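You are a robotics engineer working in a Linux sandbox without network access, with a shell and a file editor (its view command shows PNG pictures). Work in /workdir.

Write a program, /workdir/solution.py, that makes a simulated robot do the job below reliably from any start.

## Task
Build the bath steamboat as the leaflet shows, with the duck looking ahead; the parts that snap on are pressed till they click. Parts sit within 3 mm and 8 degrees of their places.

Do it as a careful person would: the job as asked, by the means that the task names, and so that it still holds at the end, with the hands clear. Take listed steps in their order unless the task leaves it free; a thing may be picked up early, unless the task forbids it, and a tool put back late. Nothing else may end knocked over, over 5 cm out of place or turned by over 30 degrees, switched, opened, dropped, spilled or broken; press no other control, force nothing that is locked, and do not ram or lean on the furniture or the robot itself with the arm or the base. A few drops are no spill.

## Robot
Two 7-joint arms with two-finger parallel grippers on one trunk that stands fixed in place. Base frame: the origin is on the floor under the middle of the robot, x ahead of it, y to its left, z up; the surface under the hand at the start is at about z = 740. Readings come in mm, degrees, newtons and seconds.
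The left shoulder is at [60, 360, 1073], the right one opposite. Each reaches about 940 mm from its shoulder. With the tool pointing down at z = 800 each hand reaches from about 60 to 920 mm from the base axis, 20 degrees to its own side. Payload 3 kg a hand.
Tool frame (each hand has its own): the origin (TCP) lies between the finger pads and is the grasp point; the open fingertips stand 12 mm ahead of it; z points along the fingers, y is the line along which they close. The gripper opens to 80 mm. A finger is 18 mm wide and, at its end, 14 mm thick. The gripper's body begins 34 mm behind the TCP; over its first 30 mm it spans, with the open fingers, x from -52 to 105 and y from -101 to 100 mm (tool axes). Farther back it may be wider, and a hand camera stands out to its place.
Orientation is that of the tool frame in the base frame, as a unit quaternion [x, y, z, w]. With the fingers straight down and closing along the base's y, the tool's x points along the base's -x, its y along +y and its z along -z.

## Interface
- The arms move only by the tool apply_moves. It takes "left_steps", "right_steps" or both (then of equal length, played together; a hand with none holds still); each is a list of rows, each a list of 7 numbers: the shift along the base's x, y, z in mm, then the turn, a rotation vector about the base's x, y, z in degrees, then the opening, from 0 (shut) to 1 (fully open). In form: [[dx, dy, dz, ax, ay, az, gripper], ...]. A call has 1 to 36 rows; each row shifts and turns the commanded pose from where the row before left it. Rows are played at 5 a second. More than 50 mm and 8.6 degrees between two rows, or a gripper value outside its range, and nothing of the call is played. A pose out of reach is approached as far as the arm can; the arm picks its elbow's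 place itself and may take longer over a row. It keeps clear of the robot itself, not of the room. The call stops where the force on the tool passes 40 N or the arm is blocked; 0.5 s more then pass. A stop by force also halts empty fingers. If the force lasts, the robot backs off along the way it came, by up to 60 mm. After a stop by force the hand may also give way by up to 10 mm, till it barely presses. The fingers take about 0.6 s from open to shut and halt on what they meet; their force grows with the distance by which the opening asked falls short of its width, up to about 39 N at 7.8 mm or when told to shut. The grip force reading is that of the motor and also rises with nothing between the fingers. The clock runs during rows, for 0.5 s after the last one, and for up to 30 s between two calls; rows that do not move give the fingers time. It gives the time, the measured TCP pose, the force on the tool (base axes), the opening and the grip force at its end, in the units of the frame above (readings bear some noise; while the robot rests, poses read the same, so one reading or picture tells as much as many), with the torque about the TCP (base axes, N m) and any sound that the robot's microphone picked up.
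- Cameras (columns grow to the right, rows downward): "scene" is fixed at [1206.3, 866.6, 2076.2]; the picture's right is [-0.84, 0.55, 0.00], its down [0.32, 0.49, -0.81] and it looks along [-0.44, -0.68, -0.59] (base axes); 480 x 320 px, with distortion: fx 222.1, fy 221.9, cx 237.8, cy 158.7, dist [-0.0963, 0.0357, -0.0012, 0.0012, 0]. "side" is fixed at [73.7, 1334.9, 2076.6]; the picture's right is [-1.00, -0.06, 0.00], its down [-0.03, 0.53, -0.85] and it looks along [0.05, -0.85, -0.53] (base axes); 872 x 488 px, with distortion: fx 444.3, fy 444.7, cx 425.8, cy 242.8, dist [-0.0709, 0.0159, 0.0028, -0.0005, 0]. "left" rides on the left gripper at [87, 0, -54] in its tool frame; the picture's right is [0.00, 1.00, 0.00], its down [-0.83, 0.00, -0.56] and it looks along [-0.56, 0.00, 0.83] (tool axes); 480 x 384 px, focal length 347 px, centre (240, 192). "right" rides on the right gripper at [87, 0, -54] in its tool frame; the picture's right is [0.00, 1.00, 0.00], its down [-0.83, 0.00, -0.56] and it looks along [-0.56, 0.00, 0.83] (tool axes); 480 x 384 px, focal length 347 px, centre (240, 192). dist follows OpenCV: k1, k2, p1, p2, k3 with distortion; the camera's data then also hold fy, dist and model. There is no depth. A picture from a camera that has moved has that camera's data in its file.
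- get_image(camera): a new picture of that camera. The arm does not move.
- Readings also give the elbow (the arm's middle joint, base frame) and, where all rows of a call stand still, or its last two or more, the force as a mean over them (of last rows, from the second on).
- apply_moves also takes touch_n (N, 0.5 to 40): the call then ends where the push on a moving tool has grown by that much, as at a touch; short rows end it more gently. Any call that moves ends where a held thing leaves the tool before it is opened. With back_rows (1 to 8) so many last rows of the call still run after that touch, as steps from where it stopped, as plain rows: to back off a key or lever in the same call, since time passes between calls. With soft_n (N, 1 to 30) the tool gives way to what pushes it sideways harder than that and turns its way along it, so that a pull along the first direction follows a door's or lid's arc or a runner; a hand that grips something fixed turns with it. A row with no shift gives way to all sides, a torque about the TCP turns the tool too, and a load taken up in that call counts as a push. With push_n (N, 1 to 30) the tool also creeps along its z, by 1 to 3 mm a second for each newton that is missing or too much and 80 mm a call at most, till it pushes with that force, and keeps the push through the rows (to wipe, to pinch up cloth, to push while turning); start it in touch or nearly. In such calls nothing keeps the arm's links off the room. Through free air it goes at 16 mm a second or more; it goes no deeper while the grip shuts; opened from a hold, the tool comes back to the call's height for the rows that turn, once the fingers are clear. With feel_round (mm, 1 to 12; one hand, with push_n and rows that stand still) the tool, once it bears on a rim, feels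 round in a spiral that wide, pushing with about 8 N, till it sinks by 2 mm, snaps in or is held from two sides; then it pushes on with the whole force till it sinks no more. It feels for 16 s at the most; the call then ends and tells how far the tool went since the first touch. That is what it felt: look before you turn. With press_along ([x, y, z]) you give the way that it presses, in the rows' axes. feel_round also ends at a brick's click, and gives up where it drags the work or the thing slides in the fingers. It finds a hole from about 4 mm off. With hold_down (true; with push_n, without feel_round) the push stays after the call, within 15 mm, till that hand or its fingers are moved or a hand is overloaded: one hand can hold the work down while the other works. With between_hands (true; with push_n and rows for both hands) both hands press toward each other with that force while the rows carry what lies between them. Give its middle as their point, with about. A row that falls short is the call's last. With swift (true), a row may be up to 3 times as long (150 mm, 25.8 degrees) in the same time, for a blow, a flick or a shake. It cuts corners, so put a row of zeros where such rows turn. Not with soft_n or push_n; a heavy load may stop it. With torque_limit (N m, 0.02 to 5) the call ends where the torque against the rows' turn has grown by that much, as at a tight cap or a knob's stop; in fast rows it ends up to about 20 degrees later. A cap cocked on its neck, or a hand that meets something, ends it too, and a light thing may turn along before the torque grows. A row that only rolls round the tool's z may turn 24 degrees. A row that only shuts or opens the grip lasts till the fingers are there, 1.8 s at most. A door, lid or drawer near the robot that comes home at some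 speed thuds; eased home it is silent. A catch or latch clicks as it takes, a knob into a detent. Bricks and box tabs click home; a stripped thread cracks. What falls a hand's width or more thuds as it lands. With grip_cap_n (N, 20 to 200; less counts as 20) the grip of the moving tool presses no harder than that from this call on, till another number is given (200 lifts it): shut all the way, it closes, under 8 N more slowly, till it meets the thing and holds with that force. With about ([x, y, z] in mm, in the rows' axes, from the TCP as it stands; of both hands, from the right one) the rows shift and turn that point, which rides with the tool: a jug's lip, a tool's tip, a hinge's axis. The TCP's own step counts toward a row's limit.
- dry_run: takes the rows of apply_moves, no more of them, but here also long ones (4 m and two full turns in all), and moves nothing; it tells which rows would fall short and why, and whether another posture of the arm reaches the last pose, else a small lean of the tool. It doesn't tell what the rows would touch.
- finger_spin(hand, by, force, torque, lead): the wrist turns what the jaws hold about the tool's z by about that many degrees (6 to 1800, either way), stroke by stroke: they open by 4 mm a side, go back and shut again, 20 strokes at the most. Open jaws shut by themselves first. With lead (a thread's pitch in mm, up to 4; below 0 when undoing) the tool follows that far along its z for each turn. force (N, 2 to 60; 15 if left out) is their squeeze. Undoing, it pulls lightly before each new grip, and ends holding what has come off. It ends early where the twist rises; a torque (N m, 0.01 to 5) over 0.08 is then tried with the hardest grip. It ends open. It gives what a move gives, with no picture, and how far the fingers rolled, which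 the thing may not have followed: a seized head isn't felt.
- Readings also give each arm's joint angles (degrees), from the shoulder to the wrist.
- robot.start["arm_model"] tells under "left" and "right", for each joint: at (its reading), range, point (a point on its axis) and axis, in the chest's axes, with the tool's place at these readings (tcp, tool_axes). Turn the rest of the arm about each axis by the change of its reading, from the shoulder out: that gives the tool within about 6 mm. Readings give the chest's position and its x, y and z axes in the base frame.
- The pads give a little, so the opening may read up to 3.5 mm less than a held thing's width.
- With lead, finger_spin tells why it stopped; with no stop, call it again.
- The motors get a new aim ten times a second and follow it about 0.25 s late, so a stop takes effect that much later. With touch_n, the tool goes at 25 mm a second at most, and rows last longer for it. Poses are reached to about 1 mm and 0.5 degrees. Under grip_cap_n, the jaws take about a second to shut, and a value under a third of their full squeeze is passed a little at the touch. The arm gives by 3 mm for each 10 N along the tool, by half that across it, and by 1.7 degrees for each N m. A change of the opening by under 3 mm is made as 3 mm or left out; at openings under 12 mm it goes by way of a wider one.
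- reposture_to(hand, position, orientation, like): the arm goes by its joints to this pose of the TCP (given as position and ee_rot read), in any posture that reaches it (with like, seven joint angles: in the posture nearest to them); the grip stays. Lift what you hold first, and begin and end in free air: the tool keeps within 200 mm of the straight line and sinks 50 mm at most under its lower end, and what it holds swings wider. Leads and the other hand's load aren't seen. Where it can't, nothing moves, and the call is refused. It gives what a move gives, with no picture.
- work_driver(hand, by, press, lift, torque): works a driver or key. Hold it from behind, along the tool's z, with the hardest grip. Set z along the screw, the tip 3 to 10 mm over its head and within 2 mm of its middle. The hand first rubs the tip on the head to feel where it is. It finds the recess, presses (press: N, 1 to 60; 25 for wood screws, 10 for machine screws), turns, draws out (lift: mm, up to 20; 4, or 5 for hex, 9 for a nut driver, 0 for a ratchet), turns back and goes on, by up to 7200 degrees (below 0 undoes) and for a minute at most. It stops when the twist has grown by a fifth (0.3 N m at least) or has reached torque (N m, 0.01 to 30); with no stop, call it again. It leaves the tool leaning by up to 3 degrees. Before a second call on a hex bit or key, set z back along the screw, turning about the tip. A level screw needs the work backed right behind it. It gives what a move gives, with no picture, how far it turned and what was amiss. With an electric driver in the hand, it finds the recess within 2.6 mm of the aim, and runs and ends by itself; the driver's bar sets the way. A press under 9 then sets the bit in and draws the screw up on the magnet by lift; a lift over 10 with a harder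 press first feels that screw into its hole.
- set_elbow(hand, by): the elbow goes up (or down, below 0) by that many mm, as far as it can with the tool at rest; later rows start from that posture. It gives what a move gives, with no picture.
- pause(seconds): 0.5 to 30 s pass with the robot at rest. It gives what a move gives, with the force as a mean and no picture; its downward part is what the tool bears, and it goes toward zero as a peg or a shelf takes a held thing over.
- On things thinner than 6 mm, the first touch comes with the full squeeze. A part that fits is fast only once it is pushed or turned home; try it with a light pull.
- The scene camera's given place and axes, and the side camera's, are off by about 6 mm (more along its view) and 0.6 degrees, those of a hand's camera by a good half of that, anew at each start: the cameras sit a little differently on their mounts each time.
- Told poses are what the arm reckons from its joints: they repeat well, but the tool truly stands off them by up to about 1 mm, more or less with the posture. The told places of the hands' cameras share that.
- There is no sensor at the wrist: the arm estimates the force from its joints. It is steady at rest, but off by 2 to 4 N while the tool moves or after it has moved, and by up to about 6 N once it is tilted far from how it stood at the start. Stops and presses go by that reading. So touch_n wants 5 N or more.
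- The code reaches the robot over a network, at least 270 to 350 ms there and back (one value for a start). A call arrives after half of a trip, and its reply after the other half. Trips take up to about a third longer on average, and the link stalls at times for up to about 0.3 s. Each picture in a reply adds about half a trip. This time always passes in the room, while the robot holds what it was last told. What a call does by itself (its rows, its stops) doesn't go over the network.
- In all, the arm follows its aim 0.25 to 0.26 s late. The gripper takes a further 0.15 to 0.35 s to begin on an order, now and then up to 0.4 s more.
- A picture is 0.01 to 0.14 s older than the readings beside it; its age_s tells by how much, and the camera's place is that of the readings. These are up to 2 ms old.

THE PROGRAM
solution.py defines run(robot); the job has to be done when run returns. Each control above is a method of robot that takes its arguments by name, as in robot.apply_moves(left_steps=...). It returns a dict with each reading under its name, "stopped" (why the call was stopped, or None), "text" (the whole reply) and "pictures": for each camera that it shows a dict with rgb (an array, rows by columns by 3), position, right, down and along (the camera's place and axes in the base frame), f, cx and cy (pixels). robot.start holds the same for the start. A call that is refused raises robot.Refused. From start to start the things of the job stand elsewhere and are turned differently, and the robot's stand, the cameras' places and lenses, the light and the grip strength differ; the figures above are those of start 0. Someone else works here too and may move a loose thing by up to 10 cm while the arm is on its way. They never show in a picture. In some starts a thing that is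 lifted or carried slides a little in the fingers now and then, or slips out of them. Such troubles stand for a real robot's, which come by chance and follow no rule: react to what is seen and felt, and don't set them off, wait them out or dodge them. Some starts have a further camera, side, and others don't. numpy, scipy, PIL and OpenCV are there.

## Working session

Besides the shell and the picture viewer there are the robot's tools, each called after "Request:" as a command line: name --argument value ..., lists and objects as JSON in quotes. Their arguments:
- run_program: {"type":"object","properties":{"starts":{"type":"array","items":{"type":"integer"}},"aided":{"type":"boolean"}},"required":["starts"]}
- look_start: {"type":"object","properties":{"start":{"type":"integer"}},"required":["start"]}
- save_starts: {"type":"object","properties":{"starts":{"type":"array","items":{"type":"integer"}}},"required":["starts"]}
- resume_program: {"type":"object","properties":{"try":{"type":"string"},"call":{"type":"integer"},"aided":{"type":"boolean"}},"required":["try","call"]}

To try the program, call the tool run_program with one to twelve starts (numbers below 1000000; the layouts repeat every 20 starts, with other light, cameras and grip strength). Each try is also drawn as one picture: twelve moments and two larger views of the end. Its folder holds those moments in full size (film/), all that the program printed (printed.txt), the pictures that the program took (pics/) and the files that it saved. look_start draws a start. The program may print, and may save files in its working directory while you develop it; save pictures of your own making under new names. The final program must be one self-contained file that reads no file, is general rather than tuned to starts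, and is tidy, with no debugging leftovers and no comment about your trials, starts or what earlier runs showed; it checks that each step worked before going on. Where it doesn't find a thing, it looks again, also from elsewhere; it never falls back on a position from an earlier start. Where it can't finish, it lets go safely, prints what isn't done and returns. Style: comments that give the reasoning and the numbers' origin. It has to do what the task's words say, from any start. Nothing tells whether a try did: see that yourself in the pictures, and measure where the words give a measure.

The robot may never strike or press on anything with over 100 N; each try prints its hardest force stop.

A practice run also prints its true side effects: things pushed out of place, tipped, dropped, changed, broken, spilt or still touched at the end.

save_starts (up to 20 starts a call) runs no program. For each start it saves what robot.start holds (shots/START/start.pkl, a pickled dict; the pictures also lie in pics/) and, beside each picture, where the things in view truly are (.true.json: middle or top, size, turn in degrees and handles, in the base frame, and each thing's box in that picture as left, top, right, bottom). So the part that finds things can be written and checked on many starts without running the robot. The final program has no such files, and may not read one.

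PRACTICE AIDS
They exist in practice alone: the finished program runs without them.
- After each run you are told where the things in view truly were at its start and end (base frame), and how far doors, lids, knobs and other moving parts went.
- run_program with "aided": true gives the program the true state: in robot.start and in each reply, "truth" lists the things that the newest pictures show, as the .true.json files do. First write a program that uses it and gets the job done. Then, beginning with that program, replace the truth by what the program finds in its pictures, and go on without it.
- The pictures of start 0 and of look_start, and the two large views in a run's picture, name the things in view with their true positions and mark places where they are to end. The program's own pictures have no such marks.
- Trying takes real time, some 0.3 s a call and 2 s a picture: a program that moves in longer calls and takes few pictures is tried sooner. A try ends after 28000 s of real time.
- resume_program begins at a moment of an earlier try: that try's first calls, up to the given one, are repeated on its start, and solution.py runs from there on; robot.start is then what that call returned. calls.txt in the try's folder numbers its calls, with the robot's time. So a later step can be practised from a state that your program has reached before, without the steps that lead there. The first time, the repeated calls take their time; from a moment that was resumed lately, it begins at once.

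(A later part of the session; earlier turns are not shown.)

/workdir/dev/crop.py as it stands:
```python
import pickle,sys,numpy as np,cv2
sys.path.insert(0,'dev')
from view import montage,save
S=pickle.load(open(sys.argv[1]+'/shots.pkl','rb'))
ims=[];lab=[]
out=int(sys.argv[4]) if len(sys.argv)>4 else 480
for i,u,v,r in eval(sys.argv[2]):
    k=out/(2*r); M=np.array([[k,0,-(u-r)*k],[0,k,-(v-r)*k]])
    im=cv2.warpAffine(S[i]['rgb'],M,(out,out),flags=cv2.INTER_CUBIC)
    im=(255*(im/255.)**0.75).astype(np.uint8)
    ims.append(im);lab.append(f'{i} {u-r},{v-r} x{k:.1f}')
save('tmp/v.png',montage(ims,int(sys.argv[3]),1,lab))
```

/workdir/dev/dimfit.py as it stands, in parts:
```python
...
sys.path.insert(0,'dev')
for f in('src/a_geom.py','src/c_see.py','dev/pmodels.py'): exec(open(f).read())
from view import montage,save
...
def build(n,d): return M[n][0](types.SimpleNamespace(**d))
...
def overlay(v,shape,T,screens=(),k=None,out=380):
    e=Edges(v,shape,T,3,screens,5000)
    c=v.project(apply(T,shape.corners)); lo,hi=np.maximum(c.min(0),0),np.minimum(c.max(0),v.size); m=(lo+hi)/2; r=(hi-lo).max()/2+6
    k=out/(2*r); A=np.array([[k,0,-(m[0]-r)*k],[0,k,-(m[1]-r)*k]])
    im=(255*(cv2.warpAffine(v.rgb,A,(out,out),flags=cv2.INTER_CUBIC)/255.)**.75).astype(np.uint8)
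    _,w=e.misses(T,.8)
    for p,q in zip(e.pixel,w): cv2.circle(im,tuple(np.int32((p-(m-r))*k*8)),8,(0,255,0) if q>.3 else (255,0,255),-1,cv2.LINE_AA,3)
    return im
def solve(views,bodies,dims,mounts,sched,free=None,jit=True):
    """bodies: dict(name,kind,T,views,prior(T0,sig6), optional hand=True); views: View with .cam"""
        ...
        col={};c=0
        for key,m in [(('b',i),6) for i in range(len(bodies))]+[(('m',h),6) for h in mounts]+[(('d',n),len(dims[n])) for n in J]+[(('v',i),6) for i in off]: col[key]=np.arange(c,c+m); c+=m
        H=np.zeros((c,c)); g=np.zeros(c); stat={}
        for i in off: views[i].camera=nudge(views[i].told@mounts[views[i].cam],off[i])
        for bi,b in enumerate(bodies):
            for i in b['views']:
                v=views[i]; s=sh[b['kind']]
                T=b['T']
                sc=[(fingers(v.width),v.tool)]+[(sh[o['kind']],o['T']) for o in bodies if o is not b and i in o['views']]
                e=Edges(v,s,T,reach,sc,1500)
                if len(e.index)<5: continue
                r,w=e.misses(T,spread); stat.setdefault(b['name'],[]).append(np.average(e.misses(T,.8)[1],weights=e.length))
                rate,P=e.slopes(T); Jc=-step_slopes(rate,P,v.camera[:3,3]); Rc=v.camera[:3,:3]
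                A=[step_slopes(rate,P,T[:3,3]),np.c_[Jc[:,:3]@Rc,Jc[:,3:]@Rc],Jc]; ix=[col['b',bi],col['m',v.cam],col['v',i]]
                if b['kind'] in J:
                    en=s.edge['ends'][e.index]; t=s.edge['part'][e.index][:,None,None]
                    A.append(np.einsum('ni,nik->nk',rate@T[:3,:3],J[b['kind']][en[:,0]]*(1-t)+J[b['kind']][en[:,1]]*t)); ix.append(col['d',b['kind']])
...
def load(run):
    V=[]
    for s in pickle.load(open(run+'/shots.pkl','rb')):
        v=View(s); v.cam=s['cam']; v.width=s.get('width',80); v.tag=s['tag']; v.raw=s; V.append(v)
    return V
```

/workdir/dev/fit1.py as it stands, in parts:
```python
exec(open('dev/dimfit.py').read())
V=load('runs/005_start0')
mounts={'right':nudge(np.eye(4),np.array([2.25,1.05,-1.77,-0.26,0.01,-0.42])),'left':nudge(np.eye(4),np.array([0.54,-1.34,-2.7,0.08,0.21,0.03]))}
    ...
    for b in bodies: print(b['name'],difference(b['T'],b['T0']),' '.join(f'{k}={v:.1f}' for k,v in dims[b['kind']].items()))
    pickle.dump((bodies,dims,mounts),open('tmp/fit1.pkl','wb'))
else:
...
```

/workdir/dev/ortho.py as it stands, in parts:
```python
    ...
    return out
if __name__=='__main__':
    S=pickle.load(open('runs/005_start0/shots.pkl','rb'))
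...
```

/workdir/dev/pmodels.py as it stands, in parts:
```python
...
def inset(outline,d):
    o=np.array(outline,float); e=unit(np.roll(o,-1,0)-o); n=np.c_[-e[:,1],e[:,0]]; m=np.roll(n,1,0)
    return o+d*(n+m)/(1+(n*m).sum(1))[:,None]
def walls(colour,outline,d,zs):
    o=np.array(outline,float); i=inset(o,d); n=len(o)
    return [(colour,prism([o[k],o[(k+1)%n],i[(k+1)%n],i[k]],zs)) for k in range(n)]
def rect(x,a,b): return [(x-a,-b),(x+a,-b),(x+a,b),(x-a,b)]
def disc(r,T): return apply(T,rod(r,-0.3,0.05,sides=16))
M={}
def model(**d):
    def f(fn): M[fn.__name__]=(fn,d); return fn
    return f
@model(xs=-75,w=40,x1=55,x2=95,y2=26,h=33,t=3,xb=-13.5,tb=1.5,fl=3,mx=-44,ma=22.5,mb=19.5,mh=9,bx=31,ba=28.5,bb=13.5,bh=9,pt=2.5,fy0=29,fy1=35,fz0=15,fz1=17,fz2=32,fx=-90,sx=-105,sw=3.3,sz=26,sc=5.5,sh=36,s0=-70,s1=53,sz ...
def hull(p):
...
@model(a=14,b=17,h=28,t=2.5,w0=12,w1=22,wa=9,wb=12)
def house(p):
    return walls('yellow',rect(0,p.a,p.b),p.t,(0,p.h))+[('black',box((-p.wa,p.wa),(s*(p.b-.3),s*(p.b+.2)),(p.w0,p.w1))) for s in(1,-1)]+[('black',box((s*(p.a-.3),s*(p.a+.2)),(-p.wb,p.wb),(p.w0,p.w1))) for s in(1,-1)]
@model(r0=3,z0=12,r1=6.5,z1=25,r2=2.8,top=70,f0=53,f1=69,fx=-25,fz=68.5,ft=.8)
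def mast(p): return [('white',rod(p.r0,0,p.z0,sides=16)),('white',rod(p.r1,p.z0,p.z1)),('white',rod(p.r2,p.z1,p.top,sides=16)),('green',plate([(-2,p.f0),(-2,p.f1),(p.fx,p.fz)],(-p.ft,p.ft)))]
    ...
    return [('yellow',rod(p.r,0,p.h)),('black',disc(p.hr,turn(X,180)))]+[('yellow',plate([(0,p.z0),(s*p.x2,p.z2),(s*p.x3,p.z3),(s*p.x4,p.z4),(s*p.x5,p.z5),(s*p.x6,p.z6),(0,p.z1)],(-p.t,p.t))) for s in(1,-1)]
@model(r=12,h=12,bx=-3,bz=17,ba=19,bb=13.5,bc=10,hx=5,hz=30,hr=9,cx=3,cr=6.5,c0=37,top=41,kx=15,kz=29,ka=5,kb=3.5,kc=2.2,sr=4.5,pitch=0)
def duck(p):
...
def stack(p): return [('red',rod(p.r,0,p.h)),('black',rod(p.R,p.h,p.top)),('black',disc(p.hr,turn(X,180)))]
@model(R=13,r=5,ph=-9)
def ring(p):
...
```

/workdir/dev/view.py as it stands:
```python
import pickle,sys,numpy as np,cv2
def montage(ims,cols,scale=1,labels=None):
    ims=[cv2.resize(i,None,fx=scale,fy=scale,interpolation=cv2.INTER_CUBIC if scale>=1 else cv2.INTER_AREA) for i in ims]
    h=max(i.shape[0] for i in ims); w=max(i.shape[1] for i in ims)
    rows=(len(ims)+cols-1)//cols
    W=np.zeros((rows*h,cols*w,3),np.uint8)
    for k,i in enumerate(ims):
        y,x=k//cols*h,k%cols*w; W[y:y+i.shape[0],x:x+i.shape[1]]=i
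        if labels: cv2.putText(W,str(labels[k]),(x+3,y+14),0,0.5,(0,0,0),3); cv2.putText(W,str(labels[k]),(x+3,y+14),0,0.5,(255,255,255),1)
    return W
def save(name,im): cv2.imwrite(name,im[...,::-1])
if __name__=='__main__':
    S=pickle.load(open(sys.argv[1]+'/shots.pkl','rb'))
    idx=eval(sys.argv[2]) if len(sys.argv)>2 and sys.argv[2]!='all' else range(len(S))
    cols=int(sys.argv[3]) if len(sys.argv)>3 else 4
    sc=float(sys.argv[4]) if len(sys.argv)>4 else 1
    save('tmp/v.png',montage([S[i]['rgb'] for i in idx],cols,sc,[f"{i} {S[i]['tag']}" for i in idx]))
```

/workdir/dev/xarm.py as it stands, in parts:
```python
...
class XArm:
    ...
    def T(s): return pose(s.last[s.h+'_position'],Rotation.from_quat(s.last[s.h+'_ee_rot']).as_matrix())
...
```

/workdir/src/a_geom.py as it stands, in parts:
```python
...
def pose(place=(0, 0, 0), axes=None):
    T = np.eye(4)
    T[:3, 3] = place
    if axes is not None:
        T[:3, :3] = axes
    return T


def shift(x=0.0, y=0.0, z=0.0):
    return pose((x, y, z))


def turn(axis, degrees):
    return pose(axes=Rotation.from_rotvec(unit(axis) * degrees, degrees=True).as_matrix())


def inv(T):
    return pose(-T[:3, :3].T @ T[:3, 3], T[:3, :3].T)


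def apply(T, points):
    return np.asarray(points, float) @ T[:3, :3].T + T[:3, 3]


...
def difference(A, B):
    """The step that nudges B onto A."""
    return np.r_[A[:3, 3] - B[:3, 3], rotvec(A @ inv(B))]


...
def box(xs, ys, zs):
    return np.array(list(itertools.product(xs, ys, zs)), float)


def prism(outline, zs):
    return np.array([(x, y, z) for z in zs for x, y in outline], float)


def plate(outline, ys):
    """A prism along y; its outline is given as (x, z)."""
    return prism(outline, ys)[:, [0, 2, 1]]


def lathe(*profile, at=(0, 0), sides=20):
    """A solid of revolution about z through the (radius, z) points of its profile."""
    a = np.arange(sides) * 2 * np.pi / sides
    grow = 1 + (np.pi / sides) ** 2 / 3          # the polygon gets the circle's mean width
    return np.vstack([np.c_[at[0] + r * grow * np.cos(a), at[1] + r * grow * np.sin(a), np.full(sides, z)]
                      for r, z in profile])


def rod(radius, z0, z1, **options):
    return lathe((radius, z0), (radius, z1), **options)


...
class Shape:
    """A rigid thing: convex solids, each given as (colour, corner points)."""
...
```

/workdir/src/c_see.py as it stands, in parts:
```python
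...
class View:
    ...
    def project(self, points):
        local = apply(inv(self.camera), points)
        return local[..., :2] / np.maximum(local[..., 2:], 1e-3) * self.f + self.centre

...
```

View /workdir/tmp/v.png

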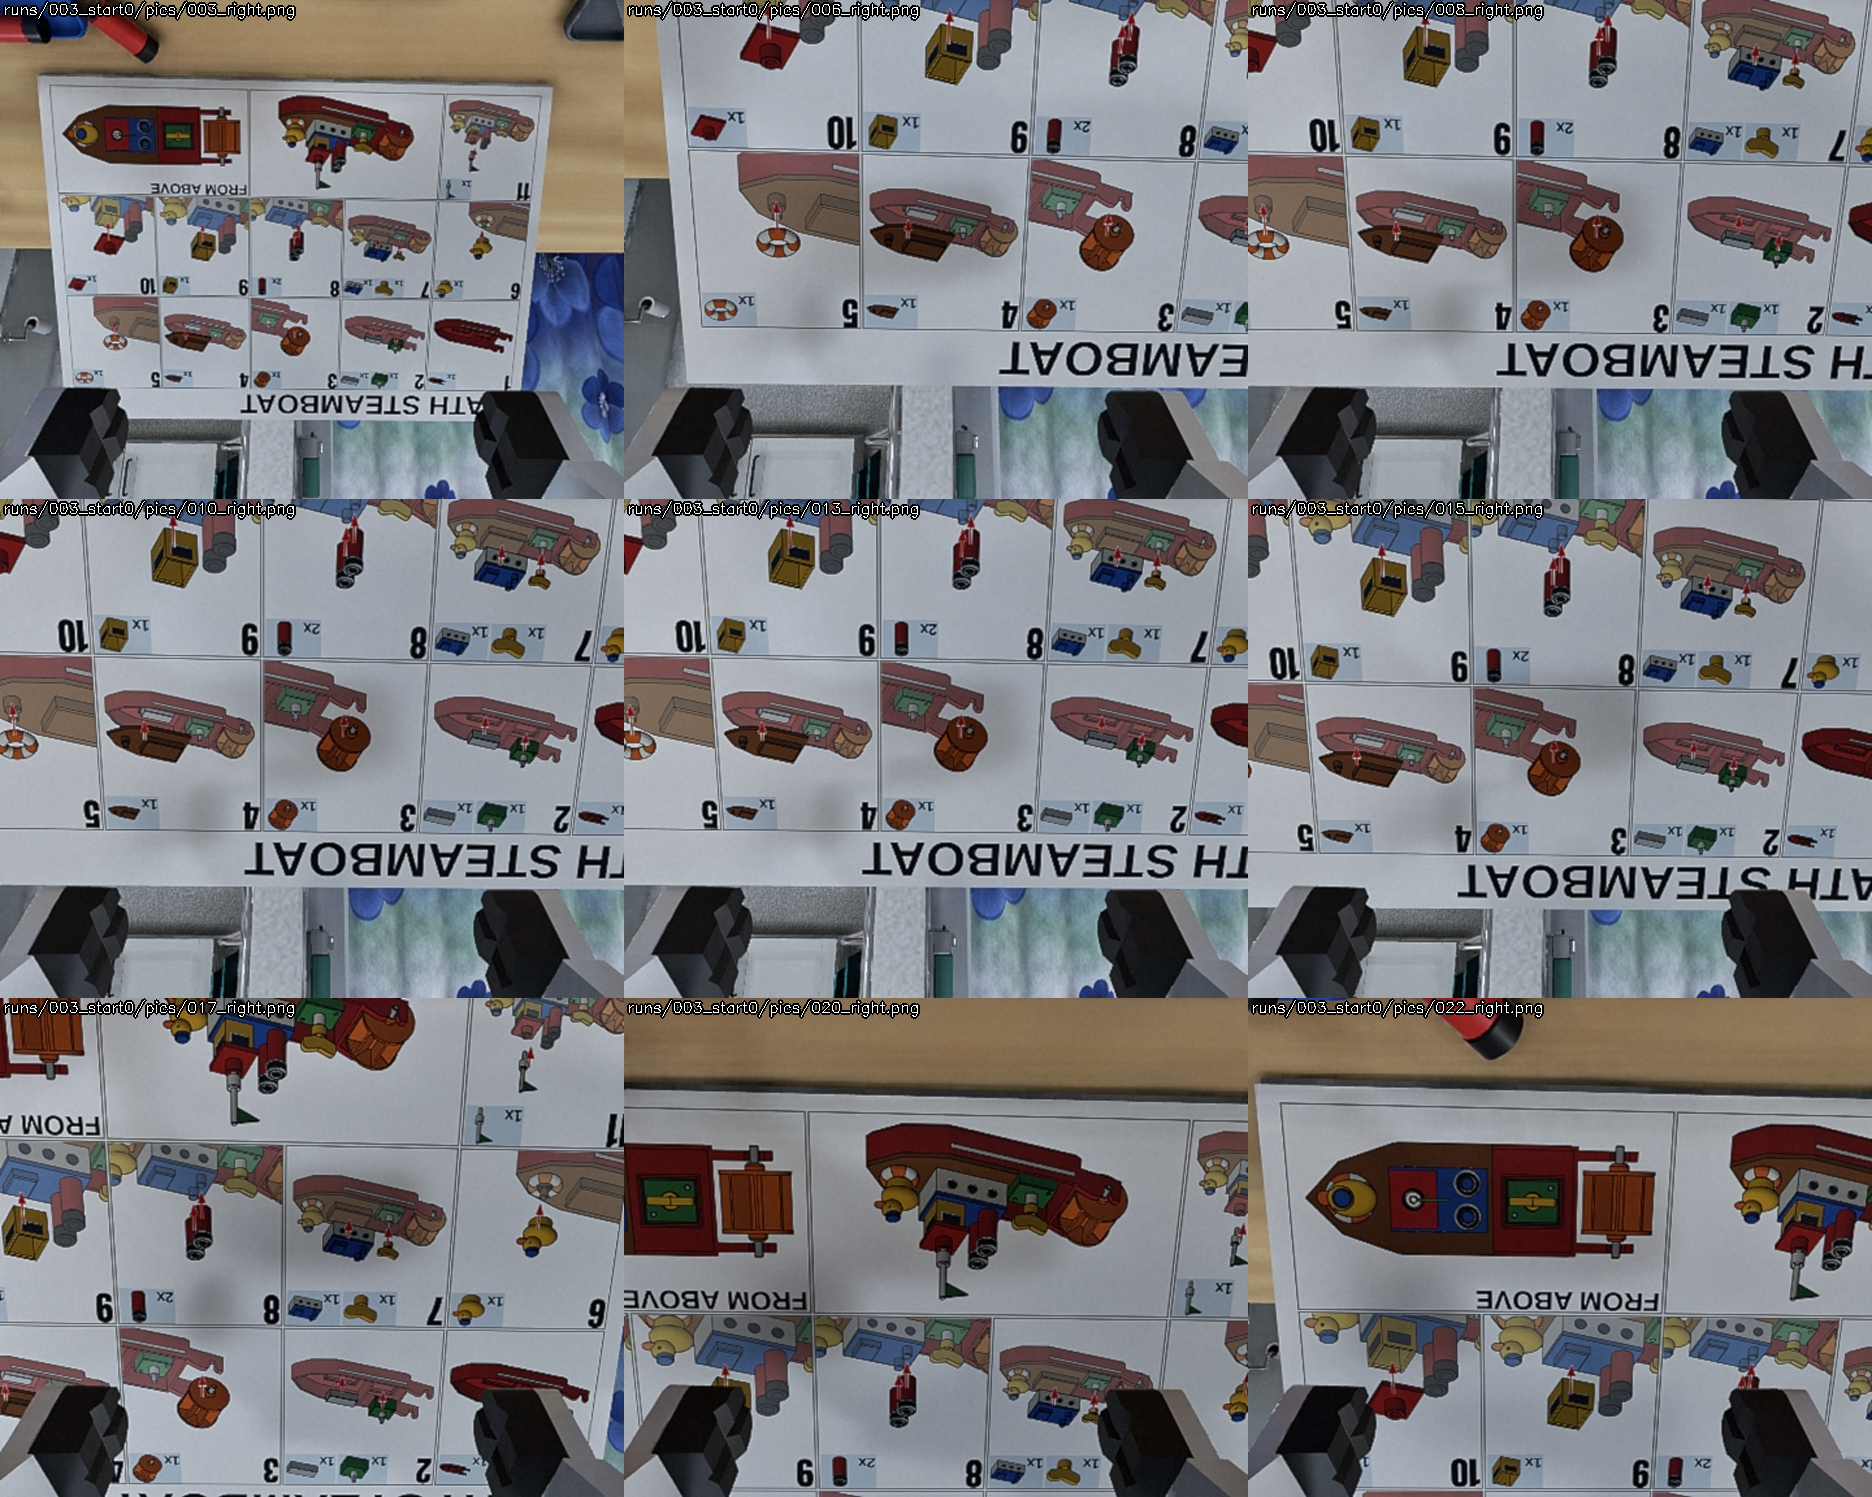

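```bash
cd /workdir && python dev/crop.py runs/006_start0 "[(1,110,240,100),(1,260,240,100),(3,236,250,110),(7,232,265,60),(9,236,265,60),(13,232,260,65),(15,236,260,45),(22,238,275,90),(31,252,240,50),(33,246,240,55),(34,252,250,55),(37,245,255,50),(38,245,255,55),(39,248,255,50),(40,250,255,55),(41,255,250,55),(45,400,245,55),(45,100,240,70),(43,250,240,85),(47,280,300,100)]" 5 372
```

```text
(no output)
```

View /workdir/tmp/v.png

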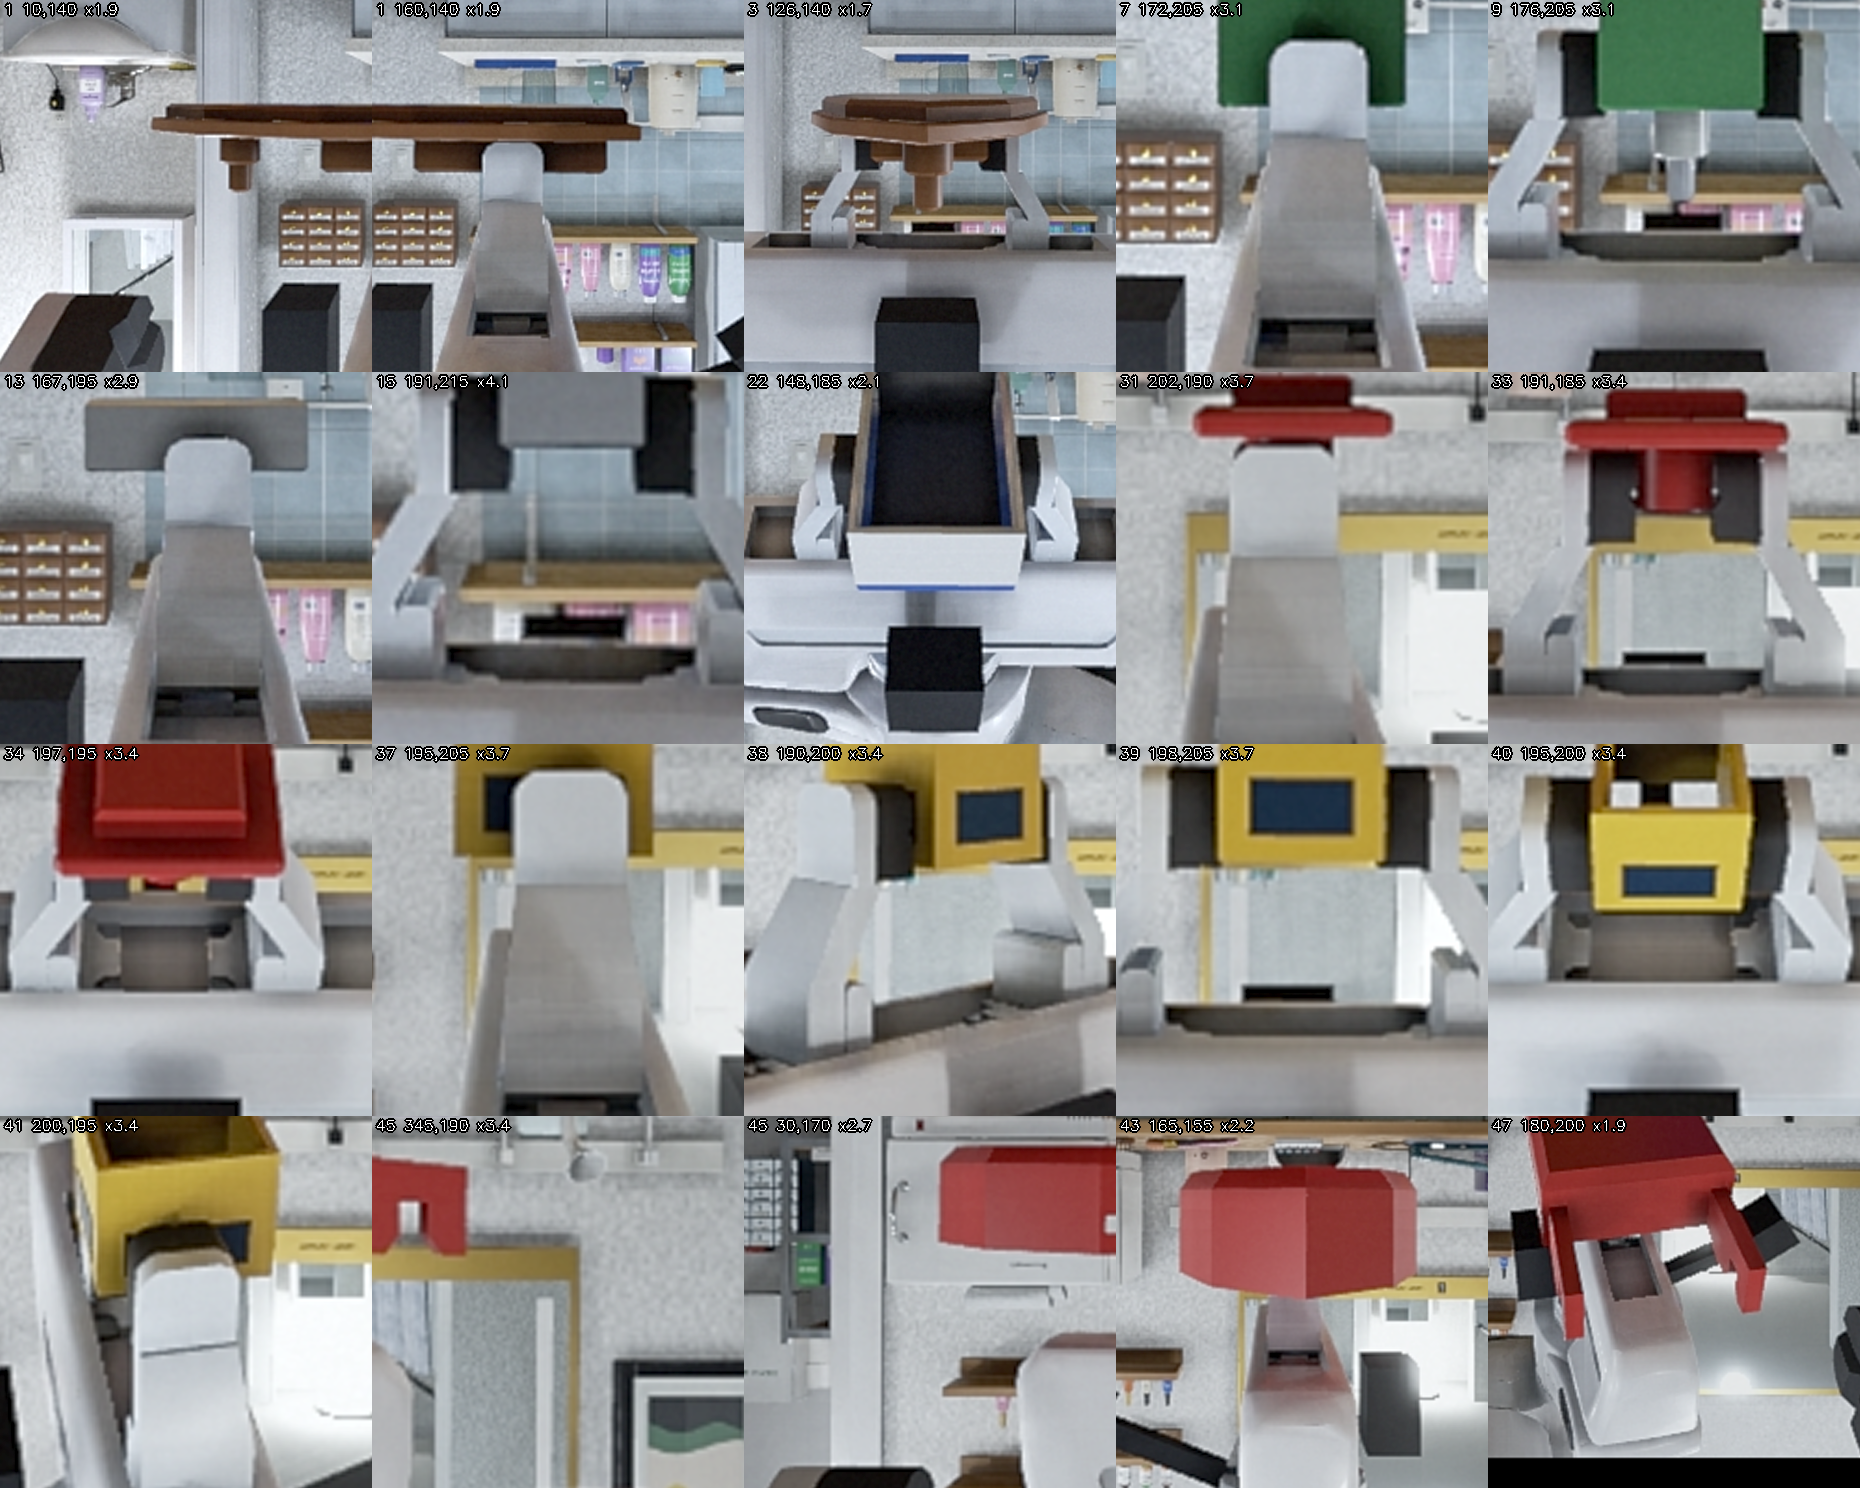

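```bash
cd /workdir && cat > dev/o2.py <<'EOF'
exec(open('dev/dimfit.py').read())
V=load('runs/005_start0')
bodies,dims,mounts=pickle.load(open('tmp/fit1.pkl','rb'))
for v in V: v.camera=v.told@mounts[v.cam]
def ortho(v,T,xr,yr,k,g=10,gam=.5):
    Xs,Ys=np.meshgrid(np.arange(xr[0],xr[1],1/k),np.arange(yr[1],yr[0],-1/k))
    px=v.project(apply(T,np.stack([Xs,Ys,0*Xs],-1)))
    im=cv2.remap(v.rgb,px.astype('f'),None,cv2.INTER_CUBIC)
    im=(255*(im/255.)**gam).astype(np.uint8); ov=im.copy()
    for x in range(int(np.ceil(xr[0]/g))*g,int(xr[1]),g):
        u=int((x-xr[0])*k); cv2.line(ov,(u,0),(u,9999),(0,255,255),1); cv2.putText(im,str(x),(u+1,im.shape[0]-3),0,.35,(255,255,255))
    for y in range(int(np.ceil(yr[0]/g))*g,int(yr[1]),g):
        w=int((yr[1]-y)*k); cv2.line(ov,(0,w),(9999,w),(0,255,255),1); cv2.putText(im,str(y),(1,w-1),0,.35,(255,255,255))
    return cv2.addWeighted(im,.8,ov,.2,0)
if __name__=='__main__':
    H=bodies[0]['T']
    for i in (23,24,25,26,27,28,29,30,31,34,35): print(i,apply(inv(H),V[i].camera[:3,3]).round())
    ims=[ortho(V[i],H@shift(0,0,10),(-80,80),(-42,42),5.5) for i in (23,24,25,27,28,29,31,35)]
    save('tmp/v.png',montage(ims,2,1,[23,24,25,27,28,29,31,35]))
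EOF
python dev/o2.py
```

```text
23 [-25. 143. 228.]
24 [-111.   94.  229.]
25 [-146.    1.  228.]
26 [-89.  96. 154.]
27 [-178.   34.  154.]
28 [-29.  95. 155.]
29 [-119.   34.  155.]
30 [ 31.  95. 153.]
31 [-50.  36. 163.]
34 [-19.  58. 182.]
35 [-23.  81. 182.]
```

View /workdir/tmp/v.png

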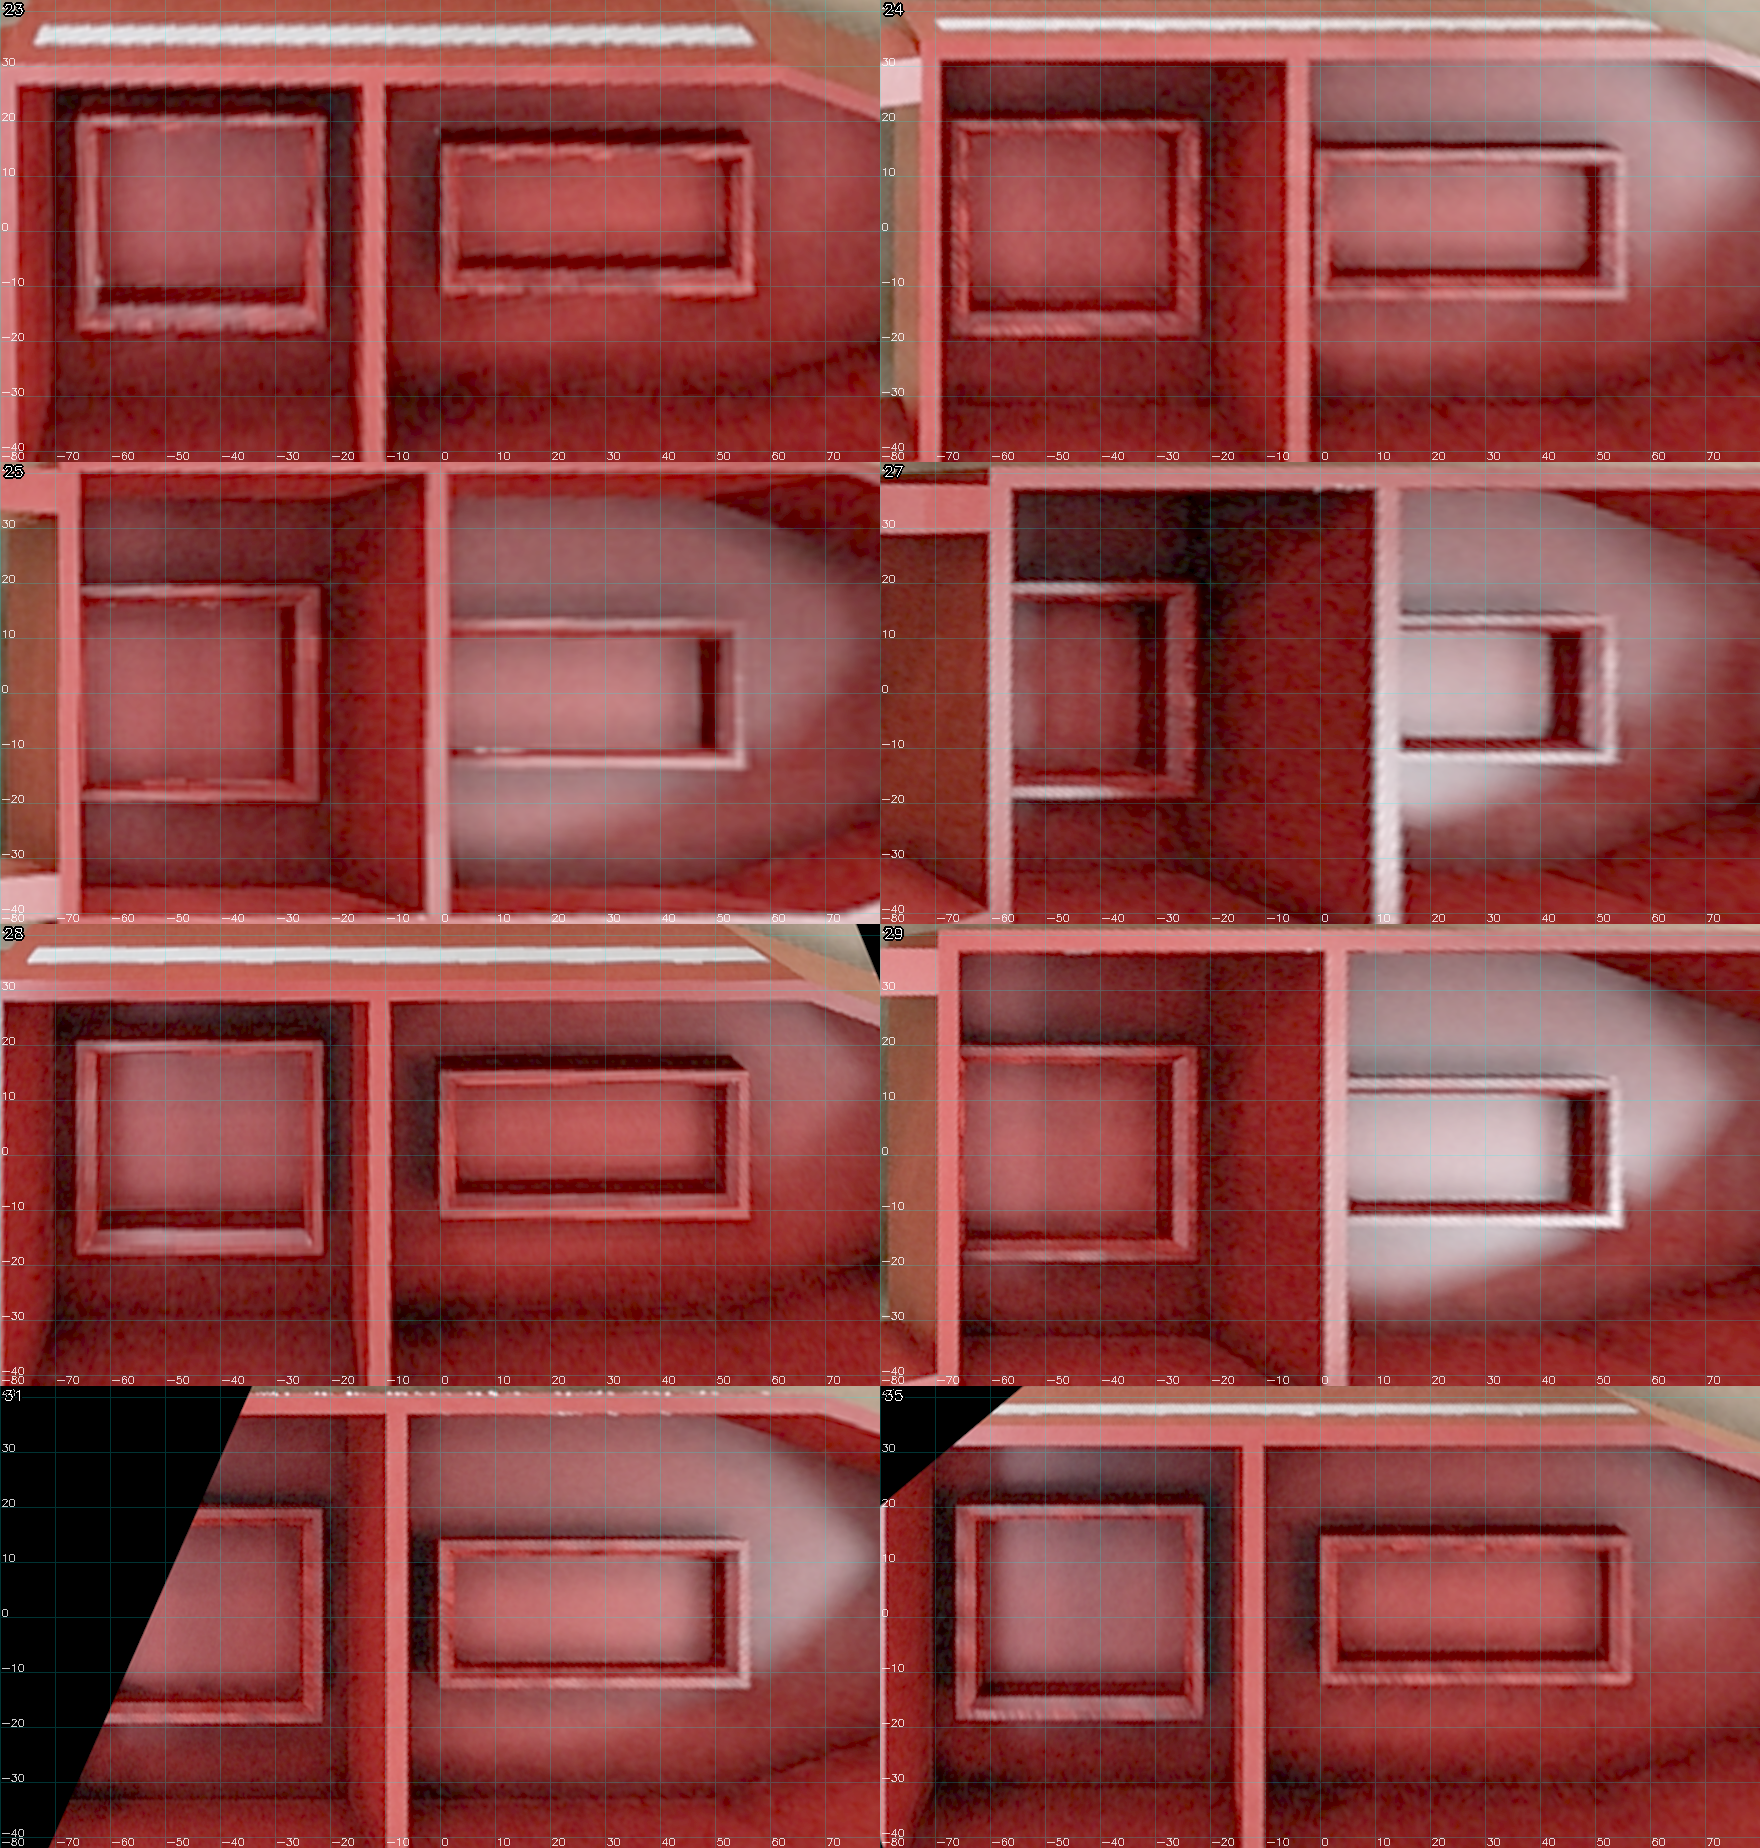

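```bash
cd /workdir && python - <<'EOF'
s=open('dev/pmodels.py').read()
i=s.index('@model(xs=-75'); 
head=s[:i]
new='''def bevel(o,d,z0,z1,z2): return np.vstack([prism(inset(o,d),(z0,)),prism(o,(z1,z2))])
@model(xs=-76,w=40,x1=54.4,x2=94.2,y2=26,h=30,t=3,xb=-13.4,tb=1.5,cz=4,ci=4,mx=-44,ma=22.5,mb=19.5,mh=8.5,bx=28,ba=28,bb=13,bh=8,fy0=30,fy1=37,fz0=16,fz1=17,fz2=30,fx=-92,sx=-106,sw=3.6,sz=26,sc=6.5,sh=36,s0=-71,s1=52.5,sz0=18,sz1=24)
def hull(p):
    o=[(p.xs,-p.w),(p.x1,-p.w),(p.x2,-p.y2),(119,0),(p.x2,p.y2),(p.x1,p.w),(p.xs,p.w)]
    S=[('red',np.vstack([prism(inset(o,p.ci),(0,)),prism(o,(p.cz,))]))]+walls('red',o,p.t,(p.cz,p.h))+[('red',box((p.xb-p.tb,p.xb+p.tb),(-p.w+p.t,p.w-p.t),(p.cz,p.h)))]
    S+=[('red',prism(rect(p.mx,p.ma,p.mb),(p.cz,p.mh))),('red',prism(rect(p.bx,p.ba,p.bb),(p.cz,p.bh)))]
    for s in(1,-1):
        ys=(s*p.fy0,s*p.fy1)
        S+=[('red',plate([(-119,p.fz1),(p.xs,p.fz0),(p.xs,p.sz),(-119,p.sz)],ys)),
            ('red',plate([(-119,p.sz),(p.sx-p.sw,p.sz),(p.sx-p.sw,p.sh),(p.sx-p.sc,40),(-119,40)],ys)),
            ('red',plate([(p.xs,p.sz),(p.sx+p.sw,p.sz),(p.sx+p.sw,p.sh),(p.sx+p.sc,40),(p.fx,40),(p.xs,p.fz2)],ys)),
            ('white',box((p.s0,p.s1),(s*(p.w-.3),s*(p.w+.3)),(p.sz0,p.sz1)))]
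    return S
@model(w=40,x1=2.4,x2=42.2,y2=26,z0=5,z1=9,ins=3.5,b0=-59.4,b1=3.4,bw=19.5,bh=19.5,px=35,pr=6.8,ph=19,qr=4,top=31)
def deck(p):
    o=[(-67,-p.w),(p.x1,-p.w),(p.x2,-p.y2),(67,0),(p.x2,p.y2),(p.x1,p.w),(-67,p.w)]
    return [('brown',prism(o,(p.z0,p.z1))),('brown',bevel(inset(o,p.ins),1.5,0,1.5,p.z0)),('brown',box((p.b0,p.b1),(-p.bw,p.bw),(p.z1,p.bh))),
            ('brown',rod(p.pr,p.z1,p.ph,at=(p.px,0))),('brown',lathe((p.qr,p.ph),(p.qr,p.top-1),(p.qr-1,p.top),at=(p.px,0)))]
@model(a=35,b=23,z1=27,z2=30,px=-21,py=12,pr=4.9,top=41,b0=7.5,b1=28.6,bw=13.5,bh=37,hz=15,hr=4.8,hx=20)
def cabin(p):
    S=walls('white',rect(0,p.a,p.b),3,(0,p.z1))+[('blue',box((-p.a,p.a),(-p.b,p.b),(p.z1,p.z2))),('blue',box((p.b0,p.b1),(-p.bw,p.bw),(p.z2,p.bh)))]
    for s in(1,-1):
        S+=[('blue',lathe((p.pr,p.z2),(p.pr,p.top-1),(p.pr-1,p.top),at=(p.px,s*p.py)))]
        S+=[('black',disc(p.hr,shift(x,s*p.b,p.hz)@turn(X,-90*s))) for x in(-p.hx,0,p.hx)]
    return S
@model(a=19,b=16,h=24,r1=5.8,h1=36,r2=3,top=46,rx=13,ry=10,rr=1.8)
def motor(p):
    return [('green',bevel(rect(0,p.a,p.b),1,0,1,p.h)),('white',rod(p.r1,p.h,p.h1)),('steel',lathe((p.r2,p.h1),(p.r2,p.top-1),(p.r2-1,p.top)))]+[('steel',rod(p.rr,p.h,p.h+.6,at=(s*p.rx,s*p.ry),sides=12)) for s in(1,-1)]
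@model(a=25,b=10,h=16,c=1.5)
def ballast(p): return [('steel',bevel(rect(0,p.a,p.b),p.c,0,p.c,p.h))]
@model(R=26,d0=20,d1=23,hr=7,hz=27,hz2=29,ar=3,L=41,pr=25,pt=1)
def wheel(p):
    S=[('steel',rod(p.ar,-p.L,p.L,sides=16))]
    for s in(1,-1): S+=[('orange',rod(p.R,s*p.d0,s*p.d1,sides=32)),('orange',lathe((p.hr,s*p.d1),(p.hr,s*p.hz),(p.hr-2,s*p.hz2)))]
    return S+[('orange',apply(turn(Z,a),box((3,p.pr),(-p.pt,p.pt),(-p.d0,p.d0)))) for a in range(0,360,45)]
@model(a=17,b=21,z0=6,z1=10,r=8,top=24,hr=3.5,pa=10.5,pb=13.5)
def roof(p): return [('red',box((-p.a,p.a),(-p.b,p.b),(p.z0,p.z1))),('red',bevel(rect(0,p.pa,p.pb),1,0,1,p.z0)),('red',rod(p.r,p.z1,p.top)),('black',disc(p.hr,shift(0,0,p.top)))]
@model(a=14,b=17,h=28,t=3,w0=13.5,w1=23.5,wa=9,wb=12)
'''
j=s.index('def house(p)')
rest=s[j:].replace('r0=3,z0=12,r1=6.5,z1=25,r2=2.8,top=70,f0=53,f1=69,fx=-25,fz=68.5','r0=3,z0=16,r1=6.3,z1=29,r2=3,top=70,f0=50.5,f1=67,fx=-26,fz=60').replace('bx=-3,bz=17,ba=19,bb=13.5,bc=10,hx=5,hz=30,hr=9,cx=3,cr=6.5,c0=37,top=41,kx=15,kz=29','bx=-1,bz=15.4,ba=18,bb=13.5,bc=10,hx=6.8,hz=29.8,hr=9.4,cx=6,cr=6.5,c0=37,top=41,kx=17.6,kz=28').replace('R=13,r=5,ph=-9','R=13,r=5,ph=0')
open('dev/pmodels.py','w').write(head+new+rest)
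EOF
cat > dev/fit2.py <<'EOF'
exec(open('dev/dimfit.py').read())
V=load('runs/005_start0'); n5=len(V); V+=load('runs/006_start0')
bodies,_,mounts=pickle.load(open('tmp/fit1.pkl','rb'))
dims={n:dict(M[n][1]) for n in M}
for b in bodies:
    if b['sig'][3]<1: b['T0'][2,3]=round(b['T0'][2,3]); b['T']=b['T0'].copy()@np.eye(4) if 0 else b['T']; b['T'][2,3]=b['T0'][2,3]; b['sig']=[2,2,.3,.1,.1,2]
def top(x,y,z,yaw): return shift(x,y,z)@turn(Z,yaw)@pose(axes=np.diag([-1.0, 1.0, -1.0]))
hold={'deck':(top(637,330,767,-90),range(1,6)),'motor':(top(710,285,762,-90),range(7,12)),'ballast':(top(710,370,758,-90),range(13,18)),'cabin':(top(790,227,768,-76),range(19,24)),
 'roof':(top(752,-348,770,127-180),range(31,36)),'house':(top(554,-249,764.7,106),range(37,42)),'hull':(top(740-13.4*.19,-13-13.4*.98,773,-11),range(43,48))}
held=[]
for n,(G,idx) in hold.items():
    b=[b for b in bodies if b['name']==n][0]
    for i in idx:
        v=V[n5+i]; T=v.raw['held']@inv(G)@b['T']
        held.append(dict(name='h'+n,kind=n,T=T,T0=T.copy(),views=[n5+i],sig=[2.5,2.5,2.5,1,1,1]))
        v.extra=[(Shape([('black',box((-10,10),(s*(v.raw['heldw']/2-1),s*(v.raw['heldw']/2+15)),(-40,12.5))) for s in(1,-1)]+[('black',box((-21,21),(-100,100),(-100,-33)))],50),v.raw['held'])]
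print(solve(V,bodies+held,dims,mounts,[(10,4)]*5+[(6,2)]*3,free=[],jit=False)[0])
st,off=solve(V,bodies+held,dims,mounts,[(5,2)]*4+[(4,1.3)]*5+[(3,.8)]*4); print(st)
for h in mounts: print(h,difference(mounts[h],np.eye(4)))
for b in bodies: print(b['name'],difference(b['T'],b['T0']),' '.join(f'{k}={v:.1f}' for k,v in dims[b['kind']].items()))
pickle.dump((bodies,dims,mounts),open('tmp/fit2.pkl','wb'))
ims=[];lab=[]
for n,i in [('hull',26),('hull',30),('hhull',n5+45),('hhull',n5+47),('deck',2),('hdeck',n5+1),('hdeck',n5+5),('hroof',n5+33),('hhouse',n5+40),('hcabin',n5+23),('hmotor',n5+9),('wheel',13),('mast',50),('mast',51),('winder',17),('winder',19),('duck',37),('duck',38),('duck',39),('stack',48)]:
    b=[b for b in bodies+held if b['name']==n and i in b['views']][0]; ims.append(overlay(V[i],Shape(build(b['kind'],dims[b['kind']])),b['T'])); lab.append(f'{n} {i}')
save('tmp/v.png',montage(ims,5,1,lab))
EOF
sed -i "s/sc=\[(fingers(v.width),v.tool)\]+/sc=getattr(v,'extra',[])+[(fingers(v.width),v.tool)]+/" dev/dimfit.py; time python dev/fit2.py
```

```text
{'hull': np.float64(0.53), 'deck': np.float64(0.65), 'cabin': np.float64(0.67), 'motor': np.float64(0.65), 'ballast': np.float64(0.55), 'wheel': np.float64(0.58), 'roof': np.float64(0.5), 'house': np.float64(0.6), 'ring': np.float64(0.67), 'mast': np.float64(0.6), 'winder': np.float64(0.51), 'duck': np.float64(0.58), 'stack': np.float64(0.54), 'hdeck': np.float64(0.55), 'hmotor': np.float64(0.62), 'hballast': np.float64(0.5), 'hcabin': np.float64(0.61), 'hroof': np.float64(0.58), 'hhouse': np.float64(0.67), 'hhull': np.float64(0.41)}
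{'hull': np.float64(0.67), 'deck': np.float64(0.67), 'cabin': np.float64(0.7), 'motor': np.float64(0.68), 'ballast': np.float64(0.6), 'wheel': np.float64(0.66), 'roof': np.float64(0.63), 'house': np.float64(0.65), 'ring': np.float64(0.74), 'mast': np.float64(0.66), 'winder': np.float64(0.67), 'duck': np.float64(0.67), 'stack': np.float64(0.69), 'hdeck': np.float64(0.62), 'hmotor': np.float64(0.61), 'hballast': np.float64(0.6), 'hcabin': np.float64(0.64), 'hroof': np.float64(0.61), 'hhouse': np.float64(0.69), 'hhull': np.float64(0.71)}
right [ 2.32 -0.64  1.01 -0.18 -0.04 -0.44]
left [ 0.42 -2.37 -1.23  0.1   0.25  0.04]
hull [0.5  0.81 0.01 0.11 0.1  0.34] xs=-76.0 w=40.1 x1=54.4 x2=94.2 y2=25.9 h=33.8 t=3.2 xb=-13.3 tb=1.6 cz=6.1 ci=4.0 mx=-43.9 ma=22.7 mb=19.6 mh=12.8 bx=28.9 ba=27.9 bb=12.9 bh=10.2 fy0=30.0 fy1=37.1 fz0=14.2 fz1=18.2 fz2=33.9 fx=-91.5 sx=-106.0 sw=3.6 sz=26.8 sc=6.9 sh=34.7 s0=-71.2 s1=52.5 sz0=21.3 sz1=27.7
deck [-0.92 -0.11 -0.2   0.12  0.06 -0.01] w=40.0 x1=2.3 x2=42.2 y2=25.8 z0=5.8 z1=10.0 ins=3.1 b0=-59.5 b1=3.4 bw=19.6 bh=20.8 px=35.1 pr=6.9 ph=19.9 qr=3.9 top=31.3
cabin [-0.58 -0.4  -0.09  0.14  0.07 -0.13] a=35.1 b=23.0 z1=26.6 z2=29.8 px=-21.1 py=12.0 pr=4.9 top=41.1 b0=7.4 b1=28.6 bw=13.6 bh=37.0 hz=14.9 hr=4.8 hx=20.0
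motor [-0.77 -0.22 -0.06  0.02 -0.   -0.11] a=19.0 b=16.0 h=23.5 r1=5.8 h1=35.9 r2=2.8 top=46.2 rx=12.9 ry=10.0 rr=1.7
ballast [-0.77 -0.05  0.92  0.   -0.17 -0.16] a=25.0 b=9.9 h=14.4 c=0.3
wheel [-0.53 -0.12  0.29  2.38  0.16 -0.01] R=25.9 d0=19.9 d1=23.1 hr=6.9 hz=26.5 hz2=28.9 ar=1.3 L=41.1 pr=25.6 pt=1.2
roof [ 0.17  0.87 -0.18 -0.04 -0.06 -0.06] a=16.8 b=20.8 z0=6.6 z1=10.0 r=7.8 top=23.0 hr=3.2 pa=10.7 pb=13.6
house [ 0.1   0.64  0.1   0.   -0.12 -0.36] a=14.0 b=17.0 h=27.3 t=3.1 w0=13.7 w1=23.4 wa=8.7 wb=11.9
ring [ 0.15  0.91  0.05  0.05 -0.03  0.  ] R=13.0 r=5.3 ph=-0.0
mast [-7.75 -0.75  0.35  0.4  -9.87 10.4 ] r0=3.0 z0=16.1 r1=6.4 z1=29.3 r2=3.1 top=68.9 f0=49.5 f1=67.9 fx=-26.0 fz=59.2 ft=1.0
winder [-0.77 -0.28  0.57 -0.44  1.04  0.27] r=6.8 h=10.7 t=2.4 z0=10.9 z1=22.7 x2=7.1 z2=11.5 x3=16.3 z3=15.8 x4=17.1 z4=22.8 x5=14.7 z5=26.3 x6=11.0 z6=26.5 hr=4.4
duck [-1.81  2.5   0.37 -9.68 -8.85 -4.  ] r=11.9 h=12.0 bx=-1.0 bz=15.4 ba=17.9 bb=13.6 bc=10.1 hx=7.0 hz=29.8 hr=9.4 cx=6.2 cr=6.8 c0=36.2 top=40.4 kx=18.1 kz=27.7 ka=5.7 kb=6.0 kc=2.1 sr=5.7 pitch=0.3
stack [-0.   -0.15  0.1  -2.95 -2.7   2.72] r=8.5 h=33.9 R=8.8 top=43.6 hr=7.3
real	0m14.851s
user	0m27.343s
sys	0m0.428s
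```

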